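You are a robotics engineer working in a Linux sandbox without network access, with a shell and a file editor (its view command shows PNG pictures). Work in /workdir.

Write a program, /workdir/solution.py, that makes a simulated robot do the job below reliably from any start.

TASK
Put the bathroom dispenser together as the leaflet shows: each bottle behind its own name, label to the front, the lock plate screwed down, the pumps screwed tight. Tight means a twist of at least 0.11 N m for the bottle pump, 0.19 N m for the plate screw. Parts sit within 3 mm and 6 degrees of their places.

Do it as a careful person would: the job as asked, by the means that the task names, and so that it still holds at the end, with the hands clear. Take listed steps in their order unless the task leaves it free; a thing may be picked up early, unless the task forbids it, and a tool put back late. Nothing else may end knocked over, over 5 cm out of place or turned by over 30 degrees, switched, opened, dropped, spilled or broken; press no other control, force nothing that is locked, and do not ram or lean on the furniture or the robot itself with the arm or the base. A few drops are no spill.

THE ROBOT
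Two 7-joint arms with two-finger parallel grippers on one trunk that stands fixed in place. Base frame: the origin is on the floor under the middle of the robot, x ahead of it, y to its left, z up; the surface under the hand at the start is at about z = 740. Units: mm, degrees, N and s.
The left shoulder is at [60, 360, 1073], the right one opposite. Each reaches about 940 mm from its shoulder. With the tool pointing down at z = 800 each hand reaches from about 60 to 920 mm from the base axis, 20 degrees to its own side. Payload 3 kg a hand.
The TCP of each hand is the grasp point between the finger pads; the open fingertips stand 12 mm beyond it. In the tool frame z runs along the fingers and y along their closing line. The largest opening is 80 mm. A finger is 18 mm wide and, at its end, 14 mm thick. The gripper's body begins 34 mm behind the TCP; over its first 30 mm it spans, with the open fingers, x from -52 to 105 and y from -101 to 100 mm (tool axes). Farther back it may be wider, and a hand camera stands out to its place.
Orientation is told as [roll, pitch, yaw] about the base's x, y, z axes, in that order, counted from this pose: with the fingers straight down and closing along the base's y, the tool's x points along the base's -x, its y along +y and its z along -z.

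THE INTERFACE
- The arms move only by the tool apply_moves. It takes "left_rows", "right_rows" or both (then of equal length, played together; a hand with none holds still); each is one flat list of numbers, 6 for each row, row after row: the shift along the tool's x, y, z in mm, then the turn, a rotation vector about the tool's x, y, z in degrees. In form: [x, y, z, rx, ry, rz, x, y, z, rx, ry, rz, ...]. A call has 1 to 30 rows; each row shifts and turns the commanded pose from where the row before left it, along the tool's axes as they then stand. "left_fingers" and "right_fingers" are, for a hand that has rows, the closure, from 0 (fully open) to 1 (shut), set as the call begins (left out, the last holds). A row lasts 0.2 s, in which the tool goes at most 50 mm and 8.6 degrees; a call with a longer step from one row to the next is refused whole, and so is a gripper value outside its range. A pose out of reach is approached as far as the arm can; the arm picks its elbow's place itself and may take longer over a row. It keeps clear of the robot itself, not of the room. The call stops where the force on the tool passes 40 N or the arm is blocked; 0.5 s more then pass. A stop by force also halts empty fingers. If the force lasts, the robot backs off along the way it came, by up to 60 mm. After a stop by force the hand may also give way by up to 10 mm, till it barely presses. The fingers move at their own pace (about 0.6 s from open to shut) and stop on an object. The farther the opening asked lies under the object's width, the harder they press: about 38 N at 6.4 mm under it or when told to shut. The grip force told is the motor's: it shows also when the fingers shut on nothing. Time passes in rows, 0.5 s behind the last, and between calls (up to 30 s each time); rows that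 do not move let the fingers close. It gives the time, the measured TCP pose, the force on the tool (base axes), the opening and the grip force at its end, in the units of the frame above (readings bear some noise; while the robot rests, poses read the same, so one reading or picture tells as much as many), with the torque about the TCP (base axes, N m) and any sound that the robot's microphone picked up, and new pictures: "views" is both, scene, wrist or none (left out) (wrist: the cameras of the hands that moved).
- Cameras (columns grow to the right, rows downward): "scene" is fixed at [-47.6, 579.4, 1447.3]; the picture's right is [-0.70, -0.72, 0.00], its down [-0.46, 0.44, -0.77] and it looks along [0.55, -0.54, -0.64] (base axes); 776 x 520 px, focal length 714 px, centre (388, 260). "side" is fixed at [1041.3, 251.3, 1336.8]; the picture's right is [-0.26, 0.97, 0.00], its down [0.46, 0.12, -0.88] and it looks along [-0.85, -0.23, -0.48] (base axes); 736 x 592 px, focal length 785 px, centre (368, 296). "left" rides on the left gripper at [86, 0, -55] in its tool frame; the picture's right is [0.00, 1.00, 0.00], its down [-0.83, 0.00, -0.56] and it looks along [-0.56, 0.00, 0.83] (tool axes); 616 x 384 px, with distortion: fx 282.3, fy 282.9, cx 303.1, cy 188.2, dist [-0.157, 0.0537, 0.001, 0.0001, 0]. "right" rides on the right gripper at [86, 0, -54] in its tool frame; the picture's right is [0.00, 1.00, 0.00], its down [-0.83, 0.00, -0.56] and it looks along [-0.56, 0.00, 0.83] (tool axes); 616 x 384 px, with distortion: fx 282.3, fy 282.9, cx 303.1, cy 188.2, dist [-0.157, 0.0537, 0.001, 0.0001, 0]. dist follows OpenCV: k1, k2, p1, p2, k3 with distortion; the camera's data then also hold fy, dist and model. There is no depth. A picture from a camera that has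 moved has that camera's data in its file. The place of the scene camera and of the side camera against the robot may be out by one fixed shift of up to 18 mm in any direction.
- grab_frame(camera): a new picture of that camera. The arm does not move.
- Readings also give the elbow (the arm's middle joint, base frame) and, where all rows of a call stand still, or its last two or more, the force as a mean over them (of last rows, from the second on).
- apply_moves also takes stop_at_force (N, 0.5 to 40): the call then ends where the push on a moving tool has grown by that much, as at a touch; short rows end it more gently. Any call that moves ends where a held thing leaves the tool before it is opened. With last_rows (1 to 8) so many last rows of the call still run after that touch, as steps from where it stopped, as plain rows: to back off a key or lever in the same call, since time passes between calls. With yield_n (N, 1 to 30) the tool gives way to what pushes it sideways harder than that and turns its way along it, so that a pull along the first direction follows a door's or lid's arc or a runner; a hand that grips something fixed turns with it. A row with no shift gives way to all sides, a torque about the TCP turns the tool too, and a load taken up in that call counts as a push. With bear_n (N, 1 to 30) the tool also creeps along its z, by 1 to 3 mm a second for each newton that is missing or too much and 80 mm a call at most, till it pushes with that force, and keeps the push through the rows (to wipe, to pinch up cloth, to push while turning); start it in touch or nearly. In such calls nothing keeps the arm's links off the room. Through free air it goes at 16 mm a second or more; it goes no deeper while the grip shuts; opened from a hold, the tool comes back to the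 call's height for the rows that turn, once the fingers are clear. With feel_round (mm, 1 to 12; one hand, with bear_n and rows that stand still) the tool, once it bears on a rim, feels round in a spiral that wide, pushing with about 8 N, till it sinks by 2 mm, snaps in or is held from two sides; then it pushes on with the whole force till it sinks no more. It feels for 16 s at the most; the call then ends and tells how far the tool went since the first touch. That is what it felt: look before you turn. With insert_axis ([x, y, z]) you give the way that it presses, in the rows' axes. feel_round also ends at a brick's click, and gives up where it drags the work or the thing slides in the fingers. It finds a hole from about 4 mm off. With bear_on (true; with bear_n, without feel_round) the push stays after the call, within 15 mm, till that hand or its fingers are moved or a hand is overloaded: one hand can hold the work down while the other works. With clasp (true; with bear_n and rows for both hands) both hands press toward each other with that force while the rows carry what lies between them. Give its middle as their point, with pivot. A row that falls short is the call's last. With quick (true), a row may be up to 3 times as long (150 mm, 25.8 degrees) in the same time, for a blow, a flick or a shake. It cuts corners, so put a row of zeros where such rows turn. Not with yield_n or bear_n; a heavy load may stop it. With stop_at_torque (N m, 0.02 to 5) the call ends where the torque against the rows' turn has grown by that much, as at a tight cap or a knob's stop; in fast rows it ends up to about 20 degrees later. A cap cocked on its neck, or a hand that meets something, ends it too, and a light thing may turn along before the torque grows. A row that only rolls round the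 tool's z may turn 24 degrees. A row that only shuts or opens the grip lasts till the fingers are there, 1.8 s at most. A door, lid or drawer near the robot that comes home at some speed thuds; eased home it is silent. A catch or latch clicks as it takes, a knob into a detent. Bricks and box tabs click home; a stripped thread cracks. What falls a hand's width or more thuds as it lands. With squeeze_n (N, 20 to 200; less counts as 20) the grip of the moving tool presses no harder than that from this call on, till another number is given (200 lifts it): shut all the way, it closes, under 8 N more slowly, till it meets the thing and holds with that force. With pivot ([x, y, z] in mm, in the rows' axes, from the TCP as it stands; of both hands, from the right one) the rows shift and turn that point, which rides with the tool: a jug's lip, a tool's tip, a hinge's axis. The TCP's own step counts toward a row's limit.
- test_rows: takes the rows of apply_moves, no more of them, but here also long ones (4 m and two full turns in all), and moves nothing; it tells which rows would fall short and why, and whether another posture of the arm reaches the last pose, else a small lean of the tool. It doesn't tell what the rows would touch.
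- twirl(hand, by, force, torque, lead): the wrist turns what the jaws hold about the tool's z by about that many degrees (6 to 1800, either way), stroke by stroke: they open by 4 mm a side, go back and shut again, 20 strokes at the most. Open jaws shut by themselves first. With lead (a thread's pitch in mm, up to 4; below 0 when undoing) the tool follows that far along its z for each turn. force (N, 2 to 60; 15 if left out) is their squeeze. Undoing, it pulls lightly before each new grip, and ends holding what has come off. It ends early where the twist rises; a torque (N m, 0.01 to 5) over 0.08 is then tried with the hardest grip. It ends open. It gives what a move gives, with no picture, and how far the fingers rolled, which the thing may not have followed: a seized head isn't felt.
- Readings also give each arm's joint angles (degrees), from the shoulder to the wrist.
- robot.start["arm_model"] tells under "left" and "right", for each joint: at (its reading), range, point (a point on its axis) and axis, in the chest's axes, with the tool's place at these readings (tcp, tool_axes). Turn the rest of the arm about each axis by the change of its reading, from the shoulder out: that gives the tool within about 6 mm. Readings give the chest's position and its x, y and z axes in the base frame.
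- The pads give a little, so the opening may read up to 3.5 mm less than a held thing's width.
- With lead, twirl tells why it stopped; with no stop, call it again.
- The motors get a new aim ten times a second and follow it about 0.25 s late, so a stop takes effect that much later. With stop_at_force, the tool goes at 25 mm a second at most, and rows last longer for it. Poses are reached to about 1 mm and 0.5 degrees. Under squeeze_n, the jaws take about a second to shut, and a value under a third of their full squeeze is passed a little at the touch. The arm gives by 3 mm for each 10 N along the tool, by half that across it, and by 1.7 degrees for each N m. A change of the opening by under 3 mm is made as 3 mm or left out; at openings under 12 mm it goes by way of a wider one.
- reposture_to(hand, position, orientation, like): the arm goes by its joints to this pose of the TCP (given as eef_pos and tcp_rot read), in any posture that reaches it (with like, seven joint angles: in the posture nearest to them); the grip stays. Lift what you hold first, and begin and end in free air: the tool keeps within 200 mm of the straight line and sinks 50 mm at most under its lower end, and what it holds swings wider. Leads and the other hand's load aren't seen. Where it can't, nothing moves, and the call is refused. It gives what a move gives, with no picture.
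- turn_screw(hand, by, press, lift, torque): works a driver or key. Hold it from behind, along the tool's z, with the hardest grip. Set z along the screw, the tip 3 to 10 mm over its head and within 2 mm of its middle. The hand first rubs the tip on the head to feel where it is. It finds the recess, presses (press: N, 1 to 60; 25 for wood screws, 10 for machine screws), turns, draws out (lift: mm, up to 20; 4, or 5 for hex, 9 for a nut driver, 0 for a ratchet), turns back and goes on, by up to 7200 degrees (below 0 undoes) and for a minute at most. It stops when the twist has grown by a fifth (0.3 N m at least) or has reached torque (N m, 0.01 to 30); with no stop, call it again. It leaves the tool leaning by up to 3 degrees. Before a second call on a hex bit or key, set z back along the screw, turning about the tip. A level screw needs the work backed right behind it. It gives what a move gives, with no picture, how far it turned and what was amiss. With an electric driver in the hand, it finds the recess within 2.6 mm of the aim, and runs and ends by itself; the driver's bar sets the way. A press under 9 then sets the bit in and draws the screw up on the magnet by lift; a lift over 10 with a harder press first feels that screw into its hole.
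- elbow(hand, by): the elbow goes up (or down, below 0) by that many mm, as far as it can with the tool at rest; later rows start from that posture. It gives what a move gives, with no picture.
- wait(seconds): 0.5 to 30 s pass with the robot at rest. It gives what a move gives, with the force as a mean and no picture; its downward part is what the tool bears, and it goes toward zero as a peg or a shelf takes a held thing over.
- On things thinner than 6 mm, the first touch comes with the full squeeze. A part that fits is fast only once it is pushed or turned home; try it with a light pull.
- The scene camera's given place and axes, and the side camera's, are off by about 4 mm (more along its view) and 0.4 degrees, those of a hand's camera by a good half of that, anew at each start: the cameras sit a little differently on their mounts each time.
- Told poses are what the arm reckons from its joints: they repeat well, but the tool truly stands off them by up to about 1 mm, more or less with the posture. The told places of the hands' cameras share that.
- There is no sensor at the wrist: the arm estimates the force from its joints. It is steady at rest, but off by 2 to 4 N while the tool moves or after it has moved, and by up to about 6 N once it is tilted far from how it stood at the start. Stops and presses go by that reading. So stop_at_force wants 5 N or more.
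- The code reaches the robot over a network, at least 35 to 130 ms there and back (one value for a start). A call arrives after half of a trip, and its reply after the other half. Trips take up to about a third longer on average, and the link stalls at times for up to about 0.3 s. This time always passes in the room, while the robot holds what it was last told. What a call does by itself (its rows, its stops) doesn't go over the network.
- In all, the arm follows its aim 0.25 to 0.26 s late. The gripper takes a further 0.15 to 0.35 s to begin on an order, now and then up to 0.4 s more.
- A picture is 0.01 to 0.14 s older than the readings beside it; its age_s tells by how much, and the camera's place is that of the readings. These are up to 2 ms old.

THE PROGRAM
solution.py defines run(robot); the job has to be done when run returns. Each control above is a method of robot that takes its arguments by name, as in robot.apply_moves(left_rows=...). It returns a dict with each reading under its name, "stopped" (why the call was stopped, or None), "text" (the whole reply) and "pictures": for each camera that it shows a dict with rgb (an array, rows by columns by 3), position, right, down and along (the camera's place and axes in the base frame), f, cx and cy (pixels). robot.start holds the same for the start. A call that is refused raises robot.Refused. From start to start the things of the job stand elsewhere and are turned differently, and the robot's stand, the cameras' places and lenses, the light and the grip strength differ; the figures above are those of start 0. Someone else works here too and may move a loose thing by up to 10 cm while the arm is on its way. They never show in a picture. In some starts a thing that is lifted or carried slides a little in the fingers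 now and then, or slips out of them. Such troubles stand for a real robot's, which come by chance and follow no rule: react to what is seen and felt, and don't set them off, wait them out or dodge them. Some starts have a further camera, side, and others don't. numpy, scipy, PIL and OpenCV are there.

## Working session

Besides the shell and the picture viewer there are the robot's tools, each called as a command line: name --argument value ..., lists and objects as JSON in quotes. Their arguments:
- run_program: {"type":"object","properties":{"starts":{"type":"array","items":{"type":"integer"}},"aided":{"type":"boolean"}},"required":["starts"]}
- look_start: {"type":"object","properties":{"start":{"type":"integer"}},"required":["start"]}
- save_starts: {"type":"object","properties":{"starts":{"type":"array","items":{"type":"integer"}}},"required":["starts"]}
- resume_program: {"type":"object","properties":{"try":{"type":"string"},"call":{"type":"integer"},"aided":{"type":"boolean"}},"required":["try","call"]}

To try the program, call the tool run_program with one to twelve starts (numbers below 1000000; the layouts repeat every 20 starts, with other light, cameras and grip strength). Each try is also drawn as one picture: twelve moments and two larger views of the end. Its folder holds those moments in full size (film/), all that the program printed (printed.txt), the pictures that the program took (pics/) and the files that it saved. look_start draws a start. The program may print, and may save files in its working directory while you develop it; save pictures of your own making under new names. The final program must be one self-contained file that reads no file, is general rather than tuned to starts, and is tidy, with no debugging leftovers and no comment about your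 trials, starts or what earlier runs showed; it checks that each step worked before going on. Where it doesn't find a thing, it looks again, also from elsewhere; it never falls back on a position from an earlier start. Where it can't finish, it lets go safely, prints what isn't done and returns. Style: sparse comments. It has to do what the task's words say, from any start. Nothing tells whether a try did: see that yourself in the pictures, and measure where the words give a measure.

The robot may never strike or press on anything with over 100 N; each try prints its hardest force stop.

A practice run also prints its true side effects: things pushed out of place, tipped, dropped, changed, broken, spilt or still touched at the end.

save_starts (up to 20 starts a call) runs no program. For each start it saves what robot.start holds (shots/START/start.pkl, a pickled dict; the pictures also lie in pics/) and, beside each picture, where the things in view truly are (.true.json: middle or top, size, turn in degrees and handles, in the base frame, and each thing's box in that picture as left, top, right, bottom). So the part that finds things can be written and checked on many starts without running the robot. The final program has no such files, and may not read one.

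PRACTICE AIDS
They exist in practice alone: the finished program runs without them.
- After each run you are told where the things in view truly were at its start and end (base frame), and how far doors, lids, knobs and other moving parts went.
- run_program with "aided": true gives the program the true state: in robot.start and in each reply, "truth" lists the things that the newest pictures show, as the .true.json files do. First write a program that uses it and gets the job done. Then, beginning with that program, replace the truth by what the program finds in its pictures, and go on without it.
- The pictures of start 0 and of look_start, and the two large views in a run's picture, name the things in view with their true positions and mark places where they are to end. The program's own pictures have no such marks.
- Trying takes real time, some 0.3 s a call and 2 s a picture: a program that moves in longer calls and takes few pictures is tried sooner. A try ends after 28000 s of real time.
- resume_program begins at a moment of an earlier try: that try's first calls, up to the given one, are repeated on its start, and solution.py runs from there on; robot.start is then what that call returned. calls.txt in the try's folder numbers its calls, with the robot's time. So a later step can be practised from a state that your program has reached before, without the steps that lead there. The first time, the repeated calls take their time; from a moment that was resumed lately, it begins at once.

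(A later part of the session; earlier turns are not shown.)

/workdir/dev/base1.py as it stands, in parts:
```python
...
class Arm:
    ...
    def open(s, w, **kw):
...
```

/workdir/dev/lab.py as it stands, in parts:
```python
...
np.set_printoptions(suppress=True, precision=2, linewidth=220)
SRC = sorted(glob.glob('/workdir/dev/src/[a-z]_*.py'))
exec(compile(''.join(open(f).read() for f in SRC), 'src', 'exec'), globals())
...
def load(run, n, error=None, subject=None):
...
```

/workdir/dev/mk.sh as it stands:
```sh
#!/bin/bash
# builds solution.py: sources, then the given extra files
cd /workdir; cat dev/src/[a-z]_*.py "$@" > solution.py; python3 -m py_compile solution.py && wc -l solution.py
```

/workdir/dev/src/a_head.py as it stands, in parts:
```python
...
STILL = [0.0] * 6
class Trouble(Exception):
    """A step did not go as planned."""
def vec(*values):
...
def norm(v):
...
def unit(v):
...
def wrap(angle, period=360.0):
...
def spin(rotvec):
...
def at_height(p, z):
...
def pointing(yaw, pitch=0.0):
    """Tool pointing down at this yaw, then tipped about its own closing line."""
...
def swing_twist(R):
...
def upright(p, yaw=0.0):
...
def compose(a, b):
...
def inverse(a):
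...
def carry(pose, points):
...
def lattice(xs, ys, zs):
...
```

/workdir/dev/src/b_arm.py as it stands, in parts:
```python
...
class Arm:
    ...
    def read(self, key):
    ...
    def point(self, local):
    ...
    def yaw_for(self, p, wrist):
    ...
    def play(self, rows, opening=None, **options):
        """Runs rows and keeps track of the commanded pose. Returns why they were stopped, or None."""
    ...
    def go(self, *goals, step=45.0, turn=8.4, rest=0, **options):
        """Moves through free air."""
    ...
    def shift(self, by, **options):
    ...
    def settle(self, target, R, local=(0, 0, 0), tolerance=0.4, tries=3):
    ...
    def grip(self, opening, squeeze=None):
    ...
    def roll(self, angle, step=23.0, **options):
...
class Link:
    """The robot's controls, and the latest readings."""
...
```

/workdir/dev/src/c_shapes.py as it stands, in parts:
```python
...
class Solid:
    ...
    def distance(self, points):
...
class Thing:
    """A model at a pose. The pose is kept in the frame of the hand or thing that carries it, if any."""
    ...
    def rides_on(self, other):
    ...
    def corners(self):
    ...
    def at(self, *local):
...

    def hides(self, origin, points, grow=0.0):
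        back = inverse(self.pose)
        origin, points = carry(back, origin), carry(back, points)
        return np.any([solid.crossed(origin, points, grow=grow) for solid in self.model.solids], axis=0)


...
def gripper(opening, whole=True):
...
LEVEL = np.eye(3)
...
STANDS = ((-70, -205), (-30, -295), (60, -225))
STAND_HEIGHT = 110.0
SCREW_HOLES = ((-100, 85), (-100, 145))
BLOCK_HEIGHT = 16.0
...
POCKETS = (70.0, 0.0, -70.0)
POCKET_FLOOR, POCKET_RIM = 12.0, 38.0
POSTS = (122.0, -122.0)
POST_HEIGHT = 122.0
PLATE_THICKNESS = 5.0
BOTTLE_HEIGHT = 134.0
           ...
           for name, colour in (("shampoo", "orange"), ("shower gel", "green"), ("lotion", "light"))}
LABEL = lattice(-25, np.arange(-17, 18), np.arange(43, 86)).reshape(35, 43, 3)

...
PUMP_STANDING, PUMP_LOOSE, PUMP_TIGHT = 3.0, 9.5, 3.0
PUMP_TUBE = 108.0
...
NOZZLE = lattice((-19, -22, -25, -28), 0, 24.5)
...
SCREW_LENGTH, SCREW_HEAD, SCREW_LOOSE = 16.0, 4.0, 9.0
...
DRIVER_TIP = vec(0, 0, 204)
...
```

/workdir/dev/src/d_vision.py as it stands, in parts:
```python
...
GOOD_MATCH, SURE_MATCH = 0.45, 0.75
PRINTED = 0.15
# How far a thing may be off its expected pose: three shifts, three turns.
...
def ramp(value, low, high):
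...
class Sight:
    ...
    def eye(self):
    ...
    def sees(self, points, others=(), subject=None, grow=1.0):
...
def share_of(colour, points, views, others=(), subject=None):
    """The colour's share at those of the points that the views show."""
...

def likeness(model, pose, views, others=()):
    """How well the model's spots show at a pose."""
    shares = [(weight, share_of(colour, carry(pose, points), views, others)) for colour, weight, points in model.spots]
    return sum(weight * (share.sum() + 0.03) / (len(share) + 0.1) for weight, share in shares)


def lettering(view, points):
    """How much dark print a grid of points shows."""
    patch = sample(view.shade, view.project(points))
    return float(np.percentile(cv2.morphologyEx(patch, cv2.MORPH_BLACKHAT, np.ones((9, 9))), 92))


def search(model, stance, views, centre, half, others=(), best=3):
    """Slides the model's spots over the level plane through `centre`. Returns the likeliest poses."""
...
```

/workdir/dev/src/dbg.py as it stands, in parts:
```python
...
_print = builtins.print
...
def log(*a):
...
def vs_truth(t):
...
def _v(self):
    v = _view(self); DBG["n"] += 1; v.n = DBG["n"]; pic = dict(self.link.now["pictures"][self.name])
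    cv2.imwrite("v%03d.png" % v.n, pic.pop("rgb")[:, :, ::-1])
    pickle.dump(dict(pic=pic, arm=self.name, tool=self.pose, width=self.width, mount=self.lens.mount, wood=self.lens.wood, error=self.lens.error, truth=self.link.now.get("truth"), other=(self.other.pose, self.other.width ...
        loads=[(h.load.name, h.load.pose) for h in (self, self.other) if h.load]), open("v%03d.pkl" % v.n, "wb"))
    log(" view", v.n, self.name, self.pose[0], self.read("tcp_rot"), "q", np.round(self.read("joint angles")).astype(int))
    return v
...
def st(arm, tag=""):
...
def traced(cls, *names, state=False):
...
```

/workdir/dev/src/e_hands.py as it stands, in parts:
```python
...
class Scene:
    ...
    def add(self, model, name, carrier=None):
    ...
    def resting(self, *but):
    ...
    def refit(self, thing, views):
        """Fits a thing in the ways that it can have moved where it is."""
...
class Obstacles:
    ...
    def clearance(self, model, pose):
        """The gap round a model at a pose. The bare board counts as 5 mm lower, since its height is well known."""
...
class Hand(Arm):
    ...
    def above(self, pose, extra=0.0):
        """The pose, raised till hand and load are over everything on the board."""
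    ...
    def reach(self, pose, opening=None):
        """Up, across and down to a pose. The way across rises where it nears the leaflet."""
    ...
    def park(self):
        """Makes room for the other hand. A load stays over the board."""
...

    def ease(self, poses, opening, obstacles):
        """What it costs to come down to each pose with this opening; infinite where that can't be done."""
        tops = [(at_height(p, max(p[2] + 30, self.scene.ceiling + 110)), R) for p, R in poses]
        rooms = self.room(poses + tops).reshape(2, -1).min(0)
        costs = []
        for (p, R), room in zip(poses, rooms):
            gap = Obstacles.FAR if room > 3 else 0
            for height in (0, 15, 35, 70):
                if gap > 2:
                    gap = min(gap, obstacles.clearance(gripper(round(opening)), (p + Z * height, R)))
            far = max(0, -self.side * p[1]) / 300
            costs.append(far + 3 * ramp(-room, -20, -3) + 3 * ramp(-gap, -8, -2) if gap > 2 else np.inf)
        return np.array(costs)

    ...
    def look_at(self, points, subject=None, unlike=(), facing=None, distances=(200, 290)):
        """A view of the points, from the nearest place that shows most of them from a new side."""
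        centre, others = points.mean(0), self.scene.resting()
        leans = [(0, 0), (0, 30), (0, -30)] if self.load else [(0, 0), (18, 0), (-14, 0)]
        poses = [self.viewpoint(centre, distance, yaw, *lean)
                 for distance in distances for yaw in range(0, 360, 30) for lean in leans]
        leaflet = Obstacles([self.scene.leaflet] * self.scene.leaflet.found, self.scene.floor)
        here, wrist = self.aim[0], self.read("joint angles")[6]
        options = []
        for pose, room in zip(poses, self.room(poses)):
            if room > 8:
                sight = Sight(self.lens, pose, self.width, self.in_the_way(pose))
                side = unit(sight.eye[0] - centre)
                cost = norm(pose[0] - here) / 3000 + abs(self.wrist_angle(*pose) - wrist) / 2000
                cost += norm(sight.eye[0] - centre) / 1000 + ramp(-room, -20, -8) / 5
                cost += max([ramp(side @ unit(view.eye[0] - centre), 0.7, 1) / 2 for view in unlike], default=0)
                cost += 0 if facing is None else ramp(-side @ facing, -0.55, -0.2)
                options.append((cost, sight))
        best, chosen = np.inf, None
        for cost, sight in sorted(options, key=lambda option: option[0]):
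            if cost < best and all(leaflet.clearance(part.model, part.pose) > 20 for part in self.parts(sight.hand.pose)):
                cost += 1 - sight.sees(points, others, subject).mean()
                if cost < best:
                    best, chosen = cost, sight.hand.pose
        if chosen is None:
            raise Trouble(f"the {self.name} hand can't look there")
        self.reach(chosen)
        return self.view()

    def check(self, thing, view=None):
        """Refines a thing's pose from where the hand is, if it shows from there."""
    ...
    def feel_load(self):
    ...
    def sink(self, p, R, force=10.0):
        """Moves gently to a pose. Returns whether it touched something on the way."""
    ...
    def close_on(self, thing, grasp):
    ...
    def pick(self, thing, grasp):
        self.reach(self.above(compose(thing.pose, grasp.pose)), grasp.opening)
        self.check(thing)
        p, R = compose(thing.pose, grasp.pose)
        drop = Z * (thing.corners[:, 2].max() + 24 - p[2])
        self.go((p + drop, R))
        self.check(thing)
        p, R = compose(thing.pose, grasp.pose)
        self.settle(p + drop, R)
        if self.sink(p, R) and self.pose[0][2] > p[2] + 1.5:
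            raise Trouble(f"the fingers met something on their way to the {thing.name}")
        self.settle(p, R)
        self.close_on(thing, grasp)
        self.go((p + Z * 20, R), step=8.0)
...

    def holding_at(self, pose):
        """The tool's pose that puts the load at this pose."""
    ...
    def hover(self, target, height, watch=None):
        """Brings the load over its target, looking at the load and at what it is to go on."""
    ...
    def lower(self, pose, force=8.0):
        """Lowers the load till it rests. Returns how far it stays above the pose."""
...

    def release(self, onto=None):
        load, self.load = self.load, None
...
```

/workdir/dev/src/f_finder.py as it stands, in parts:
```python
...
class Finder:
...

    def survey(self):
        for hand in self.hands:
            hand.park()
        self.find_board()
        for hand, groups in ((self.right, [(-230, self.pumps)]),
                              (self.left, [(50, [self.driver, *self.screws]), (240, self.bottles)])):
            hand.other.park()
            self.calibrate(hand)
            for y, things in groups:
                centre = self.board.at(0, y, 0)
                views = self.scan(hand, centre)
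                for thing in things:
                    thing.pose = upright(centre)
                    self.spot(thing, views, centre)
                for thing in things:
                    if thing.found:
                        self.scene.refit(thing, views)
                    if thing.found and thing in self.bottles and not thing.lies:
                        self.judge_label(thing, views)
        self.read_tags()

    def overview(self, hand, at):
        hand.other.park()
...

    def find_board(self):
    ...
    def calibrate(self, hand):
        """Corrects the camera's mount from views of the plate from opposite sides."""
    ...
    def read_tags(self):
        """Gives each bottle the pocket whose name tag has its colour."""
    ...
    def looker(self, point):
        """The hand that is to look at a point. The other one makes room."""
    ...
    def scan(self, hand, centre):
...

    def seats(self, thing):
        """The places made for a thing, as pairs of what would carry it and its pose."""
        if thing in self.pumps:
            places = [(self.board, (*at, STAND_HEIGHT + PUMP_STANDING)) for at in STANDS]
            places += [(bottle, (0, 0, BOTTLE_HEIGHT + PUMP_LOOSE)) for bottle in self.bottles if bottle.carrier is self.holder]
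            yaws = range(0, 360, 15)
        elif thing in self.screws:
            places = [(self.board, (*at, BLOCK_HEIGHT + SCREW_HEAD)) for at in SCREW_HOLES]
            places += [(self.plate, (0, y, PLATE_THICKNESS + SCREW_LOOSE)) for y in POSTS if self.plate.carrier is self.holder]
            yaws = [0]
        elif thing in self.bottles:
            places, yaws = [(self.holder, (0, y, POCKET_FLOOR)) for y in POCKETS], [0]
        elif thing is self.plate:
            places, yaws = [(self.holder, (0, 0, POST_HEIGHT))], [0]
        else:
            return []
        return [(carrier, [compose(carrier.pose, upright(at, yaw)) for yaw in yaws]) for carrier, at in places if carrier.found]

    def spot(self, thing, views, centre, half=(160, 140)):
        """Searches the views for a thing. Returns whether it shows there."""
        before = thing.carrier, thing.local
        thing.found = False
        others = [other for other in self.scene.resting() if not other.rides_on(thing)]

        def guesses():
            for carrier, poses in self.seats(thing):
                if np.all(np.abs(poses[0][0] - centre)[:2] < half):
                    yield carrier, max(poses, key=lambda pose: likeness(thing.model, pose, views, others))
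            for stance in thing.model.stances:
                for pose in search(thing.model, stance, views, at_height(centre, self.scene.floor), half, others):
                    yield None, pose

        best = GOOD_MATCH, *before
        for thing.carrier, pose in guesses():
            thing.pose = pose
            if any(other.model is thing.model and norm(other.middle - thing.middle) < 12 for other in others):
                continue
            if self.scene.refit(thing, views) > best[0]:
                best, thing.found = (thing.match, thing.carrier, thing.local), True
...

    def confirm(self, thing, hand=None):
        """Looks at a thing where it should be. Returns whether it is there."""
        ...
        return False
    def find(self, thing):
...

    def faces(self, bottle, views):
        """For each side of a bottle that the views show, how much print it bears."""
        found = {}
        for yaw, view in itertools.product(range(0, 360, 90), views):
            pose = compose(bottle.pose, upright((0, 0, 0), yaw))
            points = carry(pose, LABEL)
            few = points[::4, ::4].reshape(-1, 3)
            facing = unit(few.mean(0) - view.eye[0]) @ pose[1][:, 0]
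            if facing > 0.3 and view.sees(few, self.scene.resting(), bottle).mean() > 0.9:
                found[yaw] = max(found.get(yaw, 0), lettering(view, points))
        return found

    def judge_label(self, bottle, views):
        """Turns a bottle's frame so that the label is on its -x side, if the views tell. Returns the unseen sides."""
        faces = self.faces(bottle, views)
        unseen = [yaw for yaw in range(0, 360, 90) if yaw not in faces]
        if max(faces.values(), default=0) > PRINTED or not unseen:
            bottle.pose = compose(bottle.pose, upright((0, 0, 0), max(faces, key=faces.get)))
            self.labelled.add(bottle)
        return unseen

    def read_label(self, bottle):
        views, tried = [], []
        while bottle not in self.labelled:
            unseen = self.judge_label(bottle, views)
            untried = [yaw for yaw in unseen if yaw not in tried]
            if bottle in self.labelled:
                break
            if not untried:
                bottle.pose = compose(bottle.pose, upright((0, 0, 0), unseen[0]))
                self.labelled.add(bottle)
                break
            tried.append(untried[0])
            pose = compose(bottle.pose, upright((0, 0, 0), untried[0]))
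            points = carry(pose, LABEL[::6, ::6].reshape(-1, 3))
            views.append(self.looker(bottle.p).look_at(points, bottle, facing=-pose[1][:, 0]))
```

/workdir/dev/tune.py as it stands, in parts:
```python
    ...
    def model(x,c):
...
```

View /workdir/viz/m1.png

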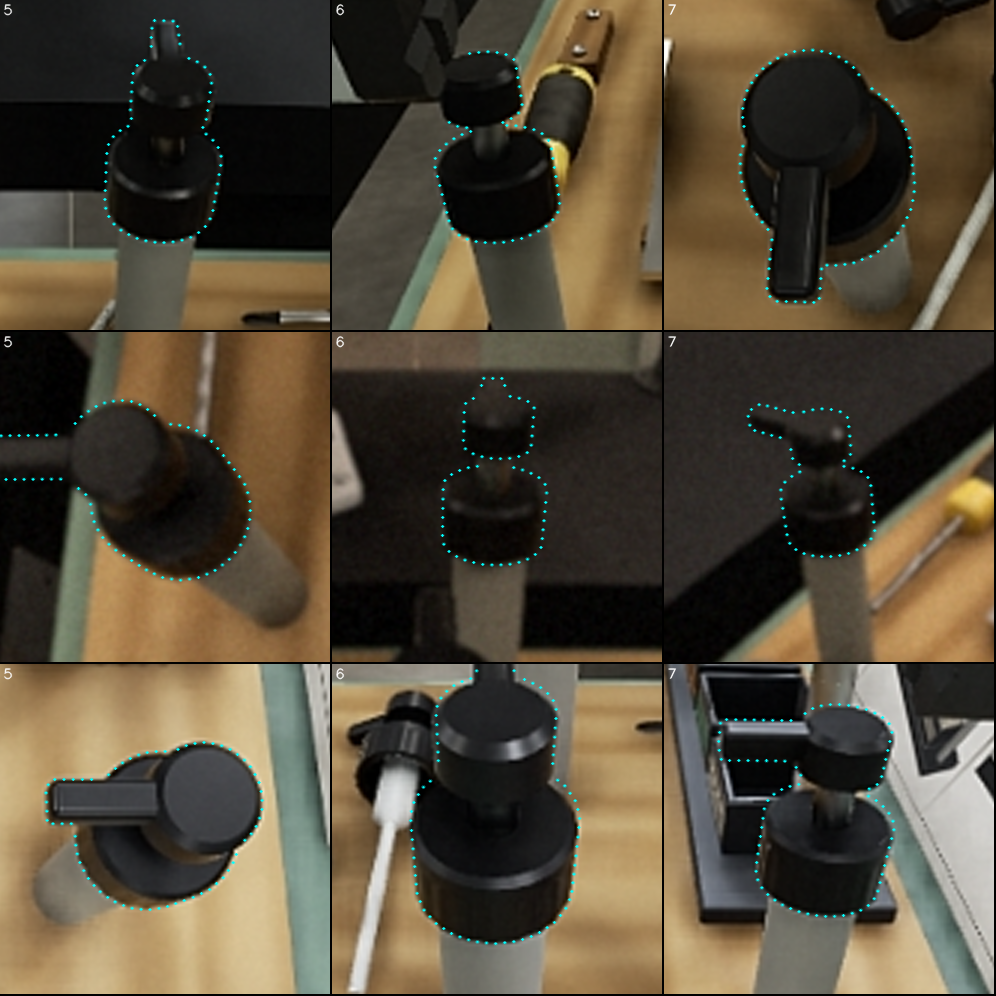

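```bash
cd /workdir; python3 - <<'EOF'
def sub(p,a,b,n=1):
    p='/workdir/dev/src/'+p; s=open(p).read(); assert a in s,(p,a); open(p,'w').write(s.replace(a,b))
s=open('dev/src/d_vision.py').read()
i=s.index('def likeness('); j=s.index('def lettering(')
s=s[:i]+'''def nozzle_yaw(pose, views, others=()):
    """The turn of a standing pump at which every view shows its nozzle; the least turn where they can't tell."""
    def darkness(yaw):
        points = carry(compose(pose, upright((0, 0, 0), yaw)), NOZZLE)
        shares = [share_of("dark", points, [view], others) for view in views]
        return min((share.mean() for share in shares if len(share)), default=0) - 0.2 * ramp(abs(yaw), 0, 30)

    return max(range(-180, 180, 6), key=darkness)


'''+s[j:]
s=s.replace('PRINTED = 0.15','PRINTED = 0.09')
open('dev/src/d_vision.py','w').write(s)
sub('c_shapes.py','''    def hides(self, origin''','''    def contains(self, points, depth):
        local = carry(inverse(self.pose), points)
        return any(solid.distance(local).min() < -depth for solid in self.model.solids)

    def hides(self, origin''')
s=open('dev/src/f_finder.py').read()
i=s.index('    def survey('); j=s.index('    def overview(')
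s=s[:i]+'''    def survey(self):
        for hand in self.hands:
            hand.park()
        self.find_board()
        for hand, zones in ((self.right, [(-220, self.pumps)]),
                            (self.left, [(230, self.bottles), (70, [self.driver, *self.screws])])):
            self.calibrate(hand)
            views = []
            for y, things in zones:
                centre = self.board.at(0, y, 0)
                views += self.scan(hand, centre)
                for thing in things:
                    thing.pose = upright(centre)
                    self.spot(thing, views, centre, (160, 190))
            for bottle in self.bottles:
                if bottle.found and not bottle.lies and self.scene.refit(bottle, views) > GOOD_MATCH:
                    self.judge_label(bottle, views)
        self.read_tags()

'''+s[j:]
i=s.index('    def seats('); j=s.index('    def confirm(')
s=s[:i]+'''    def seats(self, thing):
        """The places made for a thing: what would carry it, and where."""
        if thing in self.pumps:
            seats = [(self.board, (*at, STAND_HEIGHT + PUMP_STANDING)) for at in STANDS]
            return seats + [(bottle, (0, 0, BOTTLE_HEIGHT + PUMP_LOOSE)) for bottle in self.bottles if bottle.carrier is self.holder]
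        if thing in self.screws:
            seats = [(self.board, (*at, BLOCK_HEIGHT + SCREW_HEAD)) for at in SCREW_HOLES]
            return seats + [(self.plate, (0, y, PLATE_THICKNESS + SCREW_LOOSE)) for y in POSTS if self.plate.carrier is self.holder]
        if thing in self.bottles:
            return [(self.holder, (0, y, POCKET_FLOOR)) for y in POCKETS]
        return [(self.holder, (0, 0, POST_HEIGHT))] if thing is self.plate else []

    def spot(self, thing, views, centre, half=(160, 140)):
        """Searches the views for a thing: in its seats, and anywhere on the board. Returns whether it shows."""
        best = GOOD_MATCH, thing.carrier, thing.local
        thing.found = False
        self.labelled.discard(thing)
        others = [other for other in self.scene.resting() if not other.rides_on(thing)]
        seated = [(carrier, carrier.seat(*at)) for carrier, at in self.seats(thing)
                  if np.all(np.abs(carrier.at(*at) - centre)[:2] < half)]
        if thing in self.pumps:
            seated = [(carrier, compose(pose, upright((0, 0, 0), nozzle_yaw(pose, views, others)))) for carrier, pose in seated]
        ranked = zip(*[search(thing.model, stance, views, at_height(centre, self.scene.floor), half, others)
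                       for stance in thing.model.stances])
        for guesses in [seated, *([(None, pose) for pose in poses] for poses in ranked)]:
            for thing.carrier, pose in guesses:
                thing.pose = pose
                match = self.scene.refit(thing, views)
                taken = any(other.model is thing.model and norm(other.p - thing.p) < 9 for other in others)
                buried = not thing.carrier and any(other.contains(thing.marks, 3) for other in others)
                if match > best[0] and not taken and not buried:
                    best, thing.found = (match, thing.carrier, thing.local), True
            if best[0] > SURE_MATCH:
                break
        thing.match, thing.carrier, thing.local = best
        return thing.found

'''+s[j:]
i=s.index('    def faces(')
s=s[:i]+'''    def faces(self, bottle, views):
        """For each side of a bottle that the views show, how much print it bears."""
        found = {}
        for yaw, view in itertools.product(SIDES, views):
            pose = compose(bottle.pose, upright((0, 0, 0), yaw))
            points = carry(pose, LABEL)
            few = points[::4, ::4].reshape(-1, 3)
            facing = unit(few.mean(0) - view.eye[0]) @ pose[1][:, 0]
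            if facing > 0.3 and view.sees(few, self.scene.resting(), bottle).mean() > 0.9:
                found[yaw] = max(found.get(yaw, 0), lettering(view, points))
        return found

    def judge_label(self, bottle, views):
        """Turns a bottle's frame so that the label is on its -x side, if the views tell. Returns the unseen sides."""
        faces = self.faces(bottle, views)
        unseen = [yaw for yaw in SIDES if yaw not in faces]
        printed = max(faces.values(), default=0) > PRINTED
        if printed or len(unseen) <= 1:
            yaw = max(faces, key=faces.get) if printed or not unseen else unseen[0]
            bottle.pose = compose(bottle.pose, upright((0, 0, 0), yaw))
            self.labelled.add(bottle)
        return unseen

    def look_at_side(self, bottle, yaw):
        pose = compose(bottle.pose, upright((0, 0, 0), yaw))
        points = carry(pose, LABEL[::6, ::6].reshape(-1, 3))
        return self.looker(bottle.p).look_at(points, bottle, facing=-pose[1][:, 0])

    def read_label(self, bottle):
        views, unseen = [], SIDES
        for yaw in sorted(SIDES, key=lambda yaw: abs(wrap(bottle.yaw + yaw - 180))):
            if bottle not in self.labelled and yaw in unseen:
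                views.append(self.look_at_side(bottle, yaw))
                unseen = self.judge_label(bottle, views)
        if bottle not in self.labelled:
            bottle.pose = compose(bottle.pose, upright((0, 0, 0), unseen[0]))
            self.labelled.add(bottle)
'''
open('dev/src/f_finder.py','w').write(s)
sub('c_shapes.py','''LABEL = lattice(-25''','''SIDES = (0, 90, 180, 270)
LABEL = lattice(-25''')
sub('e_hands.py','''                cost += norm(sight.eye[0] - centre) / 1000 + ramp(-room, -20, -8) / 5
''','''                cost += norm(sight.eye[0] - centre) / 1000 + ramp(-room, -28, -8) / 4
''')
sub('e_hands.py','''    def release(self, onto=None):''','''    def feel_in(self, pose):
        """Feels round for the opening where the load stands on a rim. Returns how far it stays above the pose."""
        down = self.aim[1].T @ -Z
        self.play([STILL] * 2, bear_n=6, feel_round=3, insert_axis=down.tolist())
        self.feel_load()
        return self.lower(pose)

    def release(self, onto=None):''')
sub('dbg.py','''"q", np.round(self.read("joint angles")).astype(int))''','''"q", np.round(self.read("joint angles")).astype(int), "elb", np.round(self.read("elbow")).astype(int))''')
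EOF
cat > dev/src/g_job.py <<'EOF'


# ---------------------------------------------------------------- moving things

Plan = namedtuple("Plan", "cost hand grasp choice")


class Mover(Finder):
    """Chooses hands and grasps, and takes things up."""

    def plan(self, thing, targets=(), hands=None, start=None):
        """The easiest hand and grasp to take a thing to one of the target poses, or None."""
        obstacles, best = self.scene.obstacles(thing), Plan(np.inf, None, None, None)
        for hand in hands or [hand for hand in self.hands if not hand.load]:
            grasps = self.scene.grasps(thing)
            for grasp, cost in zip(grasps, hand.ease([compose(start or thing.pose, grasp.pose) for grasp in grasps], grasps, obstacles)):
                if cost + grasp.cost < best.cost:
                    poses = [compose(target, grasp.pose) for target in targets]
                    costs = cost + grasp.cost + (hand.ease(poses, [grasp] * len(poses), obstacles) if poses else np.zeros(1))
                    best = min(best, Plan(costs.min(), hand, grasp, costs.argmin()), key=lambda plan: plan.cost)
        return best if best.hand else None

    def take(self, thing, plan):
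        if not plan:
            raise Trouble(f"no hand can get at the {thing.name}")
        plan.hand.other.park()
        plan.hand.pick(thing, plan.grasp)
        return plan.hand

    def free_spots(self, thing):
        """Upright poses on open parts of the board, the nearest first."""
        obstacles = self.scene.obstacles(thing)
        spots = [self.board.at(*at) for at in lattice(np.linspace(-100, 100, 5), np.arange(-300, 301, 50), 0)]
        for spot in [at_height(thing.p, self.scene.floor)] + sorted(spots, key=lambda spot: norm(spot - thing.p)):
            on_board = np.all(np.abs(carry(inverse(self.board.pose), spot)[:2]) < (110, 315))
            poses = [upright(spot, yaw) for yaw in range(0, 360, 45)]
            poses = [pose for pose in poses if on_board and obstacles.clearance(thing.model, (spot + Z * 10, pose[1])) > 8]
            if poses:
                yield poses

    def set_down(self, hand, pose):
        hand.hover(lambda: pose, 15)
        if hand.lower(pose) > 4:
            raise Trouble(f"the {hand.load.name} met something on its way down")
        hand.release()

    def fetch(self, thing, targets, hands=None):
        """Takes a thing up so that it can go to one of the targets, setting it down turned first if need be."""
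        plan = self.plan(thing, targets, hands)
        if not plan and thing in self.bottles:
            for poses in self.free_spots(thing):
                poses = [pose for pose in poses if self.plan(thing, targets, hands, pose)]
                first = poses and self.plan(thing, poses)
                if first:
                    self.set_down(self.take(thing, first), poses[first.choice])
                    self.find(thing)
                    plan = self.plan(thing, targets, hands)
                    break
        self.take(thing, plan)
        return plan.choice

    def meetings(self, thing, grips):
        """Poses of a thing in mid-air for two hands at these poses in its frame, the easiest first."""
        axes = [grips[hand][1][:, 2] for hand in self.hands]
        middle = np.mean([grips[hand][0] for hand in self.hands], axis=0)
        level = Rotation.align_vectors([(0, 1, -1), (0, -1, -1)], axes)[0].as_matrix()
        poses = []
        for x, y, yaw, lean in itertools.product((380, 430, 480), (-60, 0, 60), (0, 25, -25), (0, 15, -15)):
            R = spin(Z * yaw) @ spin(X * lean) @ level
            pose = vec(x, y, 0) - R @ middle, R
            parts = [Thing(thing.model, pose)] + [Thing(gripper(80), compose(pose, grips[hand])) for hand in self.hands]
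            poses.append((pose[0] + Z * (self.scene.ceiling + 10 - min(part.corners[:, 2].min() for part in parts)), R))
        rooms = [hand.room([compose(compose(pose, grips[hand]), (-Z * back, LEVEL)) for pose in poses])
                 for hand in self.hands for back in (0, APPROACH)]
        leaflet = Obstacles([self.scene.leaflet], self.scene.floor)
        for room, pose in sorted(zip(np.min(rooms, axis=0), poses), key=lambda pair: -pair[0]):
            if room > 5 and all(leaflet.clearance(gripper(80), compose(pose, grip)) > 20 for grip in grips.values()):
                yield room, pose

    def hand_over(self, thing, grasps):
        """Passes a held thing to the other hand, which takes it by one of the grasps."""
        giver, taker = thing.carrier, thing.carrier.other
        held = inverse(thing.local)
        shapes = [Thing(gripper(opening), compose(held, (-Z * back, LEVEL)))
                  for opening, back in ((round(giver.width), 0), (giver.grasp.opening, 0), (giver.grasp.opening, 40))]
        obstacles = Obstacles(shapes, -np.inf)
        options = []
        for grasp in grasps:
            gap = min(obstacles.clearance(gripper(grasp.opening), compose(grasp.pose, (-Z * back, LEVEL))) for back in (0, 30, 60))
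            for room, pose in itertools.islice(self.meetings(thing, {giver: held, taker: grasp.pose}), int(gap > 3)):
                options.append((min(room, 25) + min(gap, 15) - 5 * grasp.cost, grasp, pose))
        if not options:
            raise Trouble(f"the {thing.name} can't be passed to the {taker.name} hand")
        _, grasp, pose = max(options, key=lambda option: option[0])

        def before(back):
            return compose(compose(thing.pose, grasp.pose), (-Z * back, LEVEL))

        taker.park()
        giver.reach(giver.holding_at(pose))
        taker.reach(before(APPROACH), grasp.opening)
        for back in (60, 0):
            taker.check(thing)
            if taker.sink(*before(back)):
                raise Trouble(f"the fingers met something on their way to the {thing.name}")
        taker.settle(*before(0))
        taker.close_on(thing, grasp)
        giver.load = None
        giver.grip(giver.grasp.opening)
        giver.shift(-giver.aim[1][:, 2] * APPROACH, step=20.0)
        giver.park()
        taker.feel_load()

    def erect(self, thing, user):
        """Takes a lying thing by its side with one hand, and passes it end-on to the other."""
        self.take(thing, self.plan(thing, hands=[user.other]))
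        self.hand_over(thing, thing.model.grasps)


# ---------------------------------------------------------------- the job

class Job(Mover):

    def pocket_of(self, bottle):
        return self.holder.seat(0, self.pocket[bottle], POCKET_FLOOR)

    def put_in(self, hand, target, height, watch, onto, slack=2.0):
        """Brings the load over its place, lowers it in and lets go."""
        hand.other.park()
        hand.hover(target, height, watch)
        gap = hand.lower(target())
        if gap > slack:
            gap = hand.feel_in(target())
        if gap > slack:
            raise Trouble(f"the {hand.load.name} stays {gap:.0f} mm above its place")
        hand.release(onto)

    def seat_bottle(self, bottle, hands=None):
        if not bottle.held:
            self.find(bottle)
            self.read_label(bottle)
            self.fetch(bottle, [self.pocket_of(bottle)], hands)
        hand = bottle.carrier
        hand.other.park()
        if not self.confirm(self.holder, hand):
            self.find(self.holder)
        self.put_in(hand, lambda: self.pocket_of(bottle), POCKET_RIM - POCKET_FLOOR + 10, self.holder, self.holder)
        view = self.look_at_side(bottle, 0)
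        if self.scene.refit(bottle, [view]) < GOOD_MATCH:
            raise Trouble(f"the {bottle.name} does not stand in its pocket")
        if self.faces(bottle, [view]).get(0, 1) < PRINTED / 2:
            self.labelled.discard(bottle)
            raise Trouble(f"the {bottle.name} does not show its label")

    def plate_seats(self):
        return [compose(self.holder.pose, upright((0, 0, POST_HEIGHT), yaw)) for yaw in (0, 180)]

    def lay_plate(self):
        hand = self.plate.carrier
        hand.other.park()
        if not self.confirm(self.holder, hand):
            self.find(self.holder)
        choice = int(self.plate.R[:, 0] @ self.holder.R[:, 0] < 0)
        self.put_in(hand, lambda: self.plate_seats()[choice], POCKET_FLOOR + BOTTLE_HEIGHT - POST_HEIGHT + 8, None, self.holder)
        if not self.confirm(self.plate):
            raise Trouble("the lock plate does not lie on its posts")

    def insert_screw(self, screw, y):
        def seat(yaw):
            return compose(self.plate.pose, upright((0, y, PLATE_THICKNESS + SCREW_LOOSE), yaw))

        self.find(screw)
        yaws = range(0, 360, 30)
        yaw = yaws[self.fetch(screw, [seat(yaw) for yaw in yaws])]
        self.put_in(screw.carrier, lambda: seat(yaw), SCREW_LENGTH - SCREW_LOOSE + 5, self.plate, self.plate)
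        if not self.confirm(screw):
            raise Trouble("the screw does not stand in its hole")

    def stroke(self, hand, at):
        """The yaw at which a clockwise stroke can begin over a point, and how far it can go."""
        yaws = sorted(hand.yaw_for(at, wrist) for wrist in (-180, 90))
        return yaws[1], yaws[1] - yaws[0]

    def drive(self, screw):
        hand = self.driver.carrier
        yaw, sweep = self.stroke(hand, screw.p)
        for stroke in range(14):
            tip = carry(self.driver.local, DRIVER_TIP)
            R = pointing(yaw)
            if stroke == 0:
                hand.reach((screw.p + Z * 12 - R @ tip, R))
            view = hand.view()
            hand.check(self.driver, view)
            hand.check(screw, view)
            tip = carry(self.driver.local, DRIVER_TIP)
            hand.settle(screw.p + Z * 3, R, tip)
            hand.play([STILL] * 4, bear_n=10)
            log("   down", hand.point(tip) - screw.p); st(hand)
            stopped = hand.roll(sweep, pivot=tip, bear_n=10, stop_at_torque=0.45)
            log("   turned", hand.point(tip) - screw.p, vs_truth(screw)); st(hand)
            if stopped:
                hand.play([STILL] * 3, bear_n=10); st(hand, "static")
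            screw.pose = at_height(screw.p, hand.point(tip)[2] + 2), screw.R
            hand.play([[0, 0, -10, 0, 0, 0], STILL])
            if stopped:
                break
            hand.roll(-sweep, pivot=tip)
        hand.go(hand.above(hand.aim))

    def mount_pump(self, pump, bottle):
        def seat():
            return bottle.at(0, 0, BOTTLE_HEIGHT + PUMP_LOOSE), self.holder.R

        self.find(pump)
        self.fetch(pump, [seat()])
        hand = pump.carrier
        hand.hover(seat, PUMP_TUBE - PUMP_LOOSE + 10, bottle)
        hand.sink(*hand.holding_at((seat()[0] + Z * 36, seat()[1])))
        gap = hand.lower(seat())
        if gap > 2.5:
            gap = hand.feel_in(seat())
        if gap > 2.5:
            raise Trouble(f"the pump stays {gap:.0f} mm above the neck")
        start = self.holder.yaw + 180 * (hand is self.right)
        for stroke in range(4):
            turn = wrap(start - swing_twist(hand.aim[1])[1] - 90) + 90
            if turn > 45:
                hand.grip(66)
                hand.roll(-turn)
                hand.settle(at_height(seat()[0], hand.pose[0][2]), pointing(start))
                hand.grip(0, 30)
            hand.play([STILL] * 2, bear_n=4)
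            hand.roll(180 + 25 * (stroke == 3), bear_n=4)
            hand.play([STILL] * 3, bear_n=4); st(hand, "stroke")
        pump.pose = bottle.at(0, 0, BOTTLE_HEIGHT + PUMP_TIGHT), self.holder.R
        hand.grasp = hand.grasp._replace(opening=66)
        hand.release(bottle)
        self.confirm(pump)

    def assemble(self):
        self.survey()
        first, middle, last = sorted(self.bottles, key=self.pocket.get)
        self.seat_bottle(first)
        self.seat_bottle(last)
        self.find(self.plate)
        self.fetch(self.plate, self.plate_seats(), [self.right])
        self.seat_bottle(middle)
        self.lay_plate()
        for screw, y in zip(sorted(self.screws, key=lambda screw: screw.lies), sorted(POSTS)):
            self.insert_screw(screw, y)
        self.find(self.driver)
        home = self.driver.pose
        side = self.plan(self.driver, hands=[self.left]).grasp
        self.erect(self.driver, self.right)
        for screw in self.screws:
            self.drive(screw)
        self.hand_over(self.driver, [side])
        self.set_down(self.left, home)
        self.confirm(self.driver)
        for pump, bottle in zip(sorted(self.pumps, key=lambda pump: pump.lies), (first, middle, last)):
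            if not pump.lies:
                self.mount_pump(pump, bottle)
        for hand in self.hands:
            hand.park()
EOF
python3 - <<'EOF'
def sub(p,a,b,n=1):
    p='/workdir/dev/src/'+p; s=open(p).read(); assert a in s,(p,a); open(p,'w').write(s.replace(a,b))
sub('e_hands.py','''    def ease(self, poses, opening, obstacles):
        """What it costs to come down to each pose with this opening; infinite where that can't be done."""''','''    def ease(self, poses, grasps, obstacles):
        """What it costs to come down to each pose, open for its grasp; infinite where that can't be done."""''')
sub('e_hands.py','for (p, R), room in zip(poses, rooms):\n            gap','for (p, R), grasp, room in zip(poses, grasps, rooms):\n            gap')
sub('e_hands.py','gripper(round(opening)), (p + Z * height, R)','gripper(grasp.opening), (p + Z * height, R)')
sub('g_job.py','Plan = namedtuple','APPROACH = 130.0\nPlan = namedtuple')
s=open('/workdir/dev/src/dbg.py').read()
s+='''traced(Mover, "hand_over", "set_down", "fetch")
traced(Job, "seat_bottle", "lay_plate", "insert_screw", "drive", "mount_pump")
traced(Hand, "feel_in", state=True)
_plan = Mover.plan
def _p(self, thing, *a, **k):
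    t0 = _time.process_time(); r = _plan(self, thing, *a, **k)
    log("  plan", thing.name, r and ("%.2f" % r.cost, r.hand.name, "yaw %.0f" % swing_twist(compose(thing.pose, r.grasp.pose)[1])[1], r.grasp.pose[0], int(r.choice)), "%.1fs" % (_time.process_time() - t0)); return r
Mover.plan = _p
'''
open('/workdir/dev/src/dbg.py','w').write(s)
EOF
cat > dev/e14.py <<'EOF'
def run(robot):
    job = Job(Link(robot))
    try:
        job.assemble()
    except Exception:
        log(traceback.format_exc()); _print(traceback.format_exc()[-300:])
EOF
dev/mk.sh dev/src/dbg.py dev/e14.py
```

```text
1658 solution.py
```

run_program --starts '[26,21,22,23]' --aided true

```text
start 26: the program ran to its end; ended at 132 s after 71 calls; force stops 0; side effects: none; picture: runs/020_start26/film.png
truly, at the start (base frame, mm): shampoo dispenser bottle middle [403.0, 350.0, 817.0], turned -90.0 degrees; shower gel dispenser bottle middle [548.0, 340.0, 817.0], turned -90.0 degrees; lotion dispenser bottle middle [468.0, 255.0, 817.0], turned -90.0 degrees; lock plate middle [458.0, 50.0, 764.0], turned -90.0 degrees; bottle pump middle [401.0, -155.0, 823.0], turned -90.0 degrees; bottle pump middle [441.0, -245.0, 823.0], turned -90.0 degrees; bottle pump middle [531.0, -175.0, 823.0], turned -90.0 degrees; plate screw middle [378.0, 195.0, 762.0], turned -90.0 degrees; plate screw middle [378.0, 135.0, 762.0], turned -90.0 degrees; dispenser leaflet middle [732.0, 8.0, 873.0], turned -90.0 degrees; dispenser holder middle [563.0, 50.0, 811.0], turned -90.0 degrees; dispenser job board middle [478.0, 50.0, 800.0], turned -90.0 degrees
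truly, at the end (base frame, mm): shampoo dispenser bottle middle [403.0, 350.0, 817.0], turned -90.0 degrees; shower gel dispenser bottle middle [548.0, 340.0, 817.0], turned -90.0 degrees; lotion dispenser bottle middle [563.0, -21.0, 829.0], turned -90.0 degrees; lock plate middle [458.0, 50.0, 764.0], turned -90.0 degrees; bottle pump middle [401.0, -155.0, 823.0], turned -90.0 degrees; bottle pump middle [441.0, -245.0, 823.0], turned -90.0 degrees; bottle pump middle [531.0, -175.0, 823.0], turned -90.0 degrees; plate screw middle [378.0, 195.0, 762.0], turned -90.0 degrees; plate screw middle [378.0, 135.0, 762.0], turned -90.0 degrees; dispenser job board middle [478.0, 50.0, 800.0], turned -90.0 degrees; dispenser holder middle [563.0, 50.0, 811.0], turned -90.0 degrees; cross screwdriver middle [378.0, -10.0, 765.0], turned -90.0 degrees
^^^^^^^^^^^^^^^^^^^^^^^^^^^^^^^^^^^^^^^^^^^^^^^^^^^
  File "solution.py", line 947, in reach
    self.go(*goals[:1])
    ~~~~~~~^^^^^^^^^^^^
  File "solution.py", line 230, in go
    raise Trouble(f"the {self.name} arm was stopped: {why}")
<run_path>.Trouble: the right arm was stopped: out of reach

start 21: the program ran to its end; ended at 304 s after 171 calls; force stops 0; side effects: bathset gel is still touched; bathset plate is still touched; picture: runs/020_start21/film.png
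truly, at the start (base frame, mm): shampoo dispenser bottle middle [353.0, 200.0, 817.0], turned -90.0 degrees; shower gel dispenser bottle middle [498.0, 190.0, 817.0], turned -90.0 degrees; lotion dispenser bottle middle [431.0, 123.0, 817.0], turned 102.0 degrees; lock plate middle [408.0, -100.0, 764.0], turned -90.0 degrees; bottle pump middle [351.0, -305.0, 823.0], turned -90.0 degrees; bottle pump middle [391.0, -395.0, 823.0], turned -90.0 degrees; bottle pump middle [481.0, -325.0, 823.0], turned -90.0 degrees; plate screw middle [328.0, 45.0, 762.0], turned -90.0 degrees; dispenser leaflet middle [685.0, -100.0, 873.0], turned -90.0 degrees; dispenser holder middle [513.0, -100.0, 811.0], turned -90.0 degrees; dispenser job board middle [428.0, -100.0, 800.0], turned -90.0 degrees
truly, at the end (base frame, mm): shampoo dispenser bottle middle [513.0, -30.0, 829.0], turned -90.0 degrees; shower gel dispenser bottle middle [513.0, -100.0, 829.0], turned -90.0 degrees; lotion dispenser bottle middle [513.0, -170.0, 829.0], turned -90.0 degrees; lock plate middle [513.0, -100.0, 880.0], turned -90.0 degrees; bottle pump middle [351.0, -305.0, 823.0], turned -90.0 degrees; bottle pump middle [391.0, -395.0, 823.0], turned -90.0 degrees; bottle pump middle [481.0, -325.0, 823.0], turned -90.0 degrees; plate screw middle [328.0, 45.0, 762.0], turned -90.0 degrees; plate screw middle [328.0, -15.0, 762.0], turned -90.0 degrees; dispenser holder middle [513.0, -100.0, 811.0], turned -90.0 degrees; dispenser job board middle [428.0, -100.0, 800.0], turned -90.0 degrees; dispenser leaflet middle [685.0, -100.0, 873.0], turned -90.0 degrees; cross screwdriver middle [328.0, -160.0, 765.0], turned -90.0 degrees
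~~~~~~~^^^^^^^^^^^^^^^^^^^^^^^^^^^^^^^^^^^^^^^^^^^^^^^^^^^^^^^^^^^^^^^^^^^^^^^^^^^^^^^^^^^^^^^^^^^^^^^^^^^^^^^^^^^^^
  File "solution.py", line 1446, in put_in
    raise Trouble(f"the {hand.load.name} stays {gap:.0f} mm above its place")
<run_path>.Trouble: the lock plate stays 6 mm above its place

start 22: the program ran to its end; ended at 322 s after 171 calls; force stops 0; side effects: bathset gel is still touched; bathset plate is still touched; picture: runs/020_start22/film.png
truly, at the start (base frame, mm): shampoo dispenser bottle middle [303.0, 200.0, 817.0], turned -90.0 degrees; shower gel dispenser bottle middle [434.0, 210.0, 817.0], turned 135.0 degrees; lotion dispenser bottle middle [355.0, 97.0, 817.0], turned -70.0 degrees; lock plate middle [358.0, -100.0, 764.0], turned -90.0 degrees; bottle pump middle [301.0, -305.0, 823.0], turned -90.0 degrees; bottle pump middle [341.0, -395.0, 823.0], turned -90.0 degrees; bottle pump middle [431.0, -325.0, 823.0], turned -90.0 degrees; plate screw middle [278.0, 45.0, 762.0], turned -90.0 degrees; plate screw middle [278.0, -15.0, 762.0], turned -90.0 degrees; dispenser holder middle [463.0, -100.0, 811.0], turned -90.0 degrees; dispenser leaflet middle [635.0, -100.0, 873.0], turned -90.0 degrees; dispenser job board middle [378.0, -100.0, 800.0], turned -90.0 degrees; cross screwdriver middle [278.0, -160.0, 765.0], turned -90.0 degrees
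truly, at the end (base frame, mm): shampoo dispenser bottle middle [464.0, -30.0, 829.0], turned -90.0 degrees; shower gel dispenser bottle middle [464.0, -101.0, 829.0], turned -90.0 degrees; lotion dispenser bottle middle [463.0, -170.0, 829.0], turned -90.0 degrees; lock plate middle [465.0, -100.0, 881.0], turned 89.0 degrees; bottle pump middle [301.0, -305.0, 823.0], turned -90.0 degrees; bottle pump middle [341.0, -395.0, 823.0], turned -90.0 degrees; bottle pump middle [431.0, -325.0, 823.0], turned -90.0 degrees; plate screw middle [278.0, 45.0, 762.0], turned -90.0 degrees; plate screw middle [278.0, -15.0, 762.0], turned -90.0 degrees; dispenser holder middle [463.0, -100.0, 811.0], turned -90.0 degrees; dispenser job board middle [378.0, -100.0, 800.0], turned -90.0 degrees; dispenser leaflet middle [635.0, -100.0, 873.0], turned -90.0 degrees; cross screwdriver middle [278.0, -160.0, 765.0], turned -90.0 degrees
~~~~~~~^^^^^^^^^^^^^^^^^^^^^^^^^^^^^^^^^^^^^^^^^^^^^^^^^^^^^^^^^^^^^^^^^^^^^^^^^^^^^^^^^^^^^^^^^^^^^^^^^^^^^^^^^^^^^
  File "solution.py", line 1446, in put_in
    raise Trouble(f"the {hand.load.name} stays {gap:.0f} mm above its place")
<run_path>.Trouble: the lock plate stays 7 mm above its place

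start 23: the program ran to its end; ended at 289 s after 160 calls; force stops 0; side effects: bathset gel is still touched; bathset plate is still touched; picture: runs/020_start23/film.png
truly, at the start (base frame, mm): shampoo dispenser bottle middle [294.0, 212.0, 817.0], turned -7.0 degrees; shower gel dispenser bottle middle [454.0, 183.0, 817.0], turned -35.0 degrees; lotion dispenser bottle middle [368.0, 155.0, 817.0], turned -90.0 degrees; lock plate middle [358.0, -50.0, 764.0], turned -90.0 degrees; bottle pump middle [301.0, -255.0, 823.0], turned -90.0 degrees; bottle pump middle [341.0, -345.0, 823.0], turned -90.0 degrees; bottle pump middle [431.0, -275.0, 823.0], turned -90.0 degrees; plate screw middle [278.0, 95.0, 762.0], turned -90.0 degrees; plate screw middle [278.0, 35.0, 762.0], turned -90.0 degrees; dispenser holder middle [463.0, -50.0, 811.0], turned -90.0 degrees; dispenser leaflet middle [640.0, -47.0, 873.0], turned -90.0 degrees; dispenser job board middle [378.0, -50.0, 800.0], turned -90.0 degrees; cross screwdriver middle [278.0, -110.0, 765.0], turned -90.0 degrees
truly, at the end (base frame, mm): shampoo dispenser bottle middle [463.0, 20.0, 829.0], turned -90.0 degrees; shower gel dispenser bottle middle [463.0, -50.0, 829.0], turned -90.0 degrees; lotion dispenser bottle middle [463.0, -120.0, 829.0], turned -90.0 degrees; lock plate middle [465.0, -51.0, 881.0], turned -90.0 degrees; bottle pump middle [301.0, -255.0, 823.0], turned -90.0 degrees; bottle pump middle [341.0, -345.0, 823.0], turned -90.0 degrees; bottle pump middle [431.0, -275.0, 823.0], turned -90.0 degrees; plate screw middle [278.0, 95.0, 762.0], turned -90.0 degrees; plate screw middle [278.0, 35.0, 762.0], turned -90.0 degrees; dispenser holder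 middle [463.0, -50.0, 811.0], turned -90.0 degrees; dispenser job board middle [378.0, -50.0, 800.0], turned -90.0 degrees; dispenser leaflet middle [640.0, -47.0, 873.0], turned -90.0 degrees; cross screwdriver middle [278.0, -110.0, 765.0], turned -90.0 degrees
~~~~~~~^^^^^^^^^^^^^^^^^^^^^^^^^^^^^^^^^^^^^^^^^^^^^^^^^^^^^^^^^^^^^^^^^^^^^^^^^^^^^^^^^^^^^^^^^^^^^^^^^^^^^^^^^^^^^
  File "solution.py", line 1446, in put_in
    raise Trouble(f"the {hand.load.name} stays {gap:.0f} mm above its place")
<run_path>.Trouble: the lock plate stays 6 mm above its place
```

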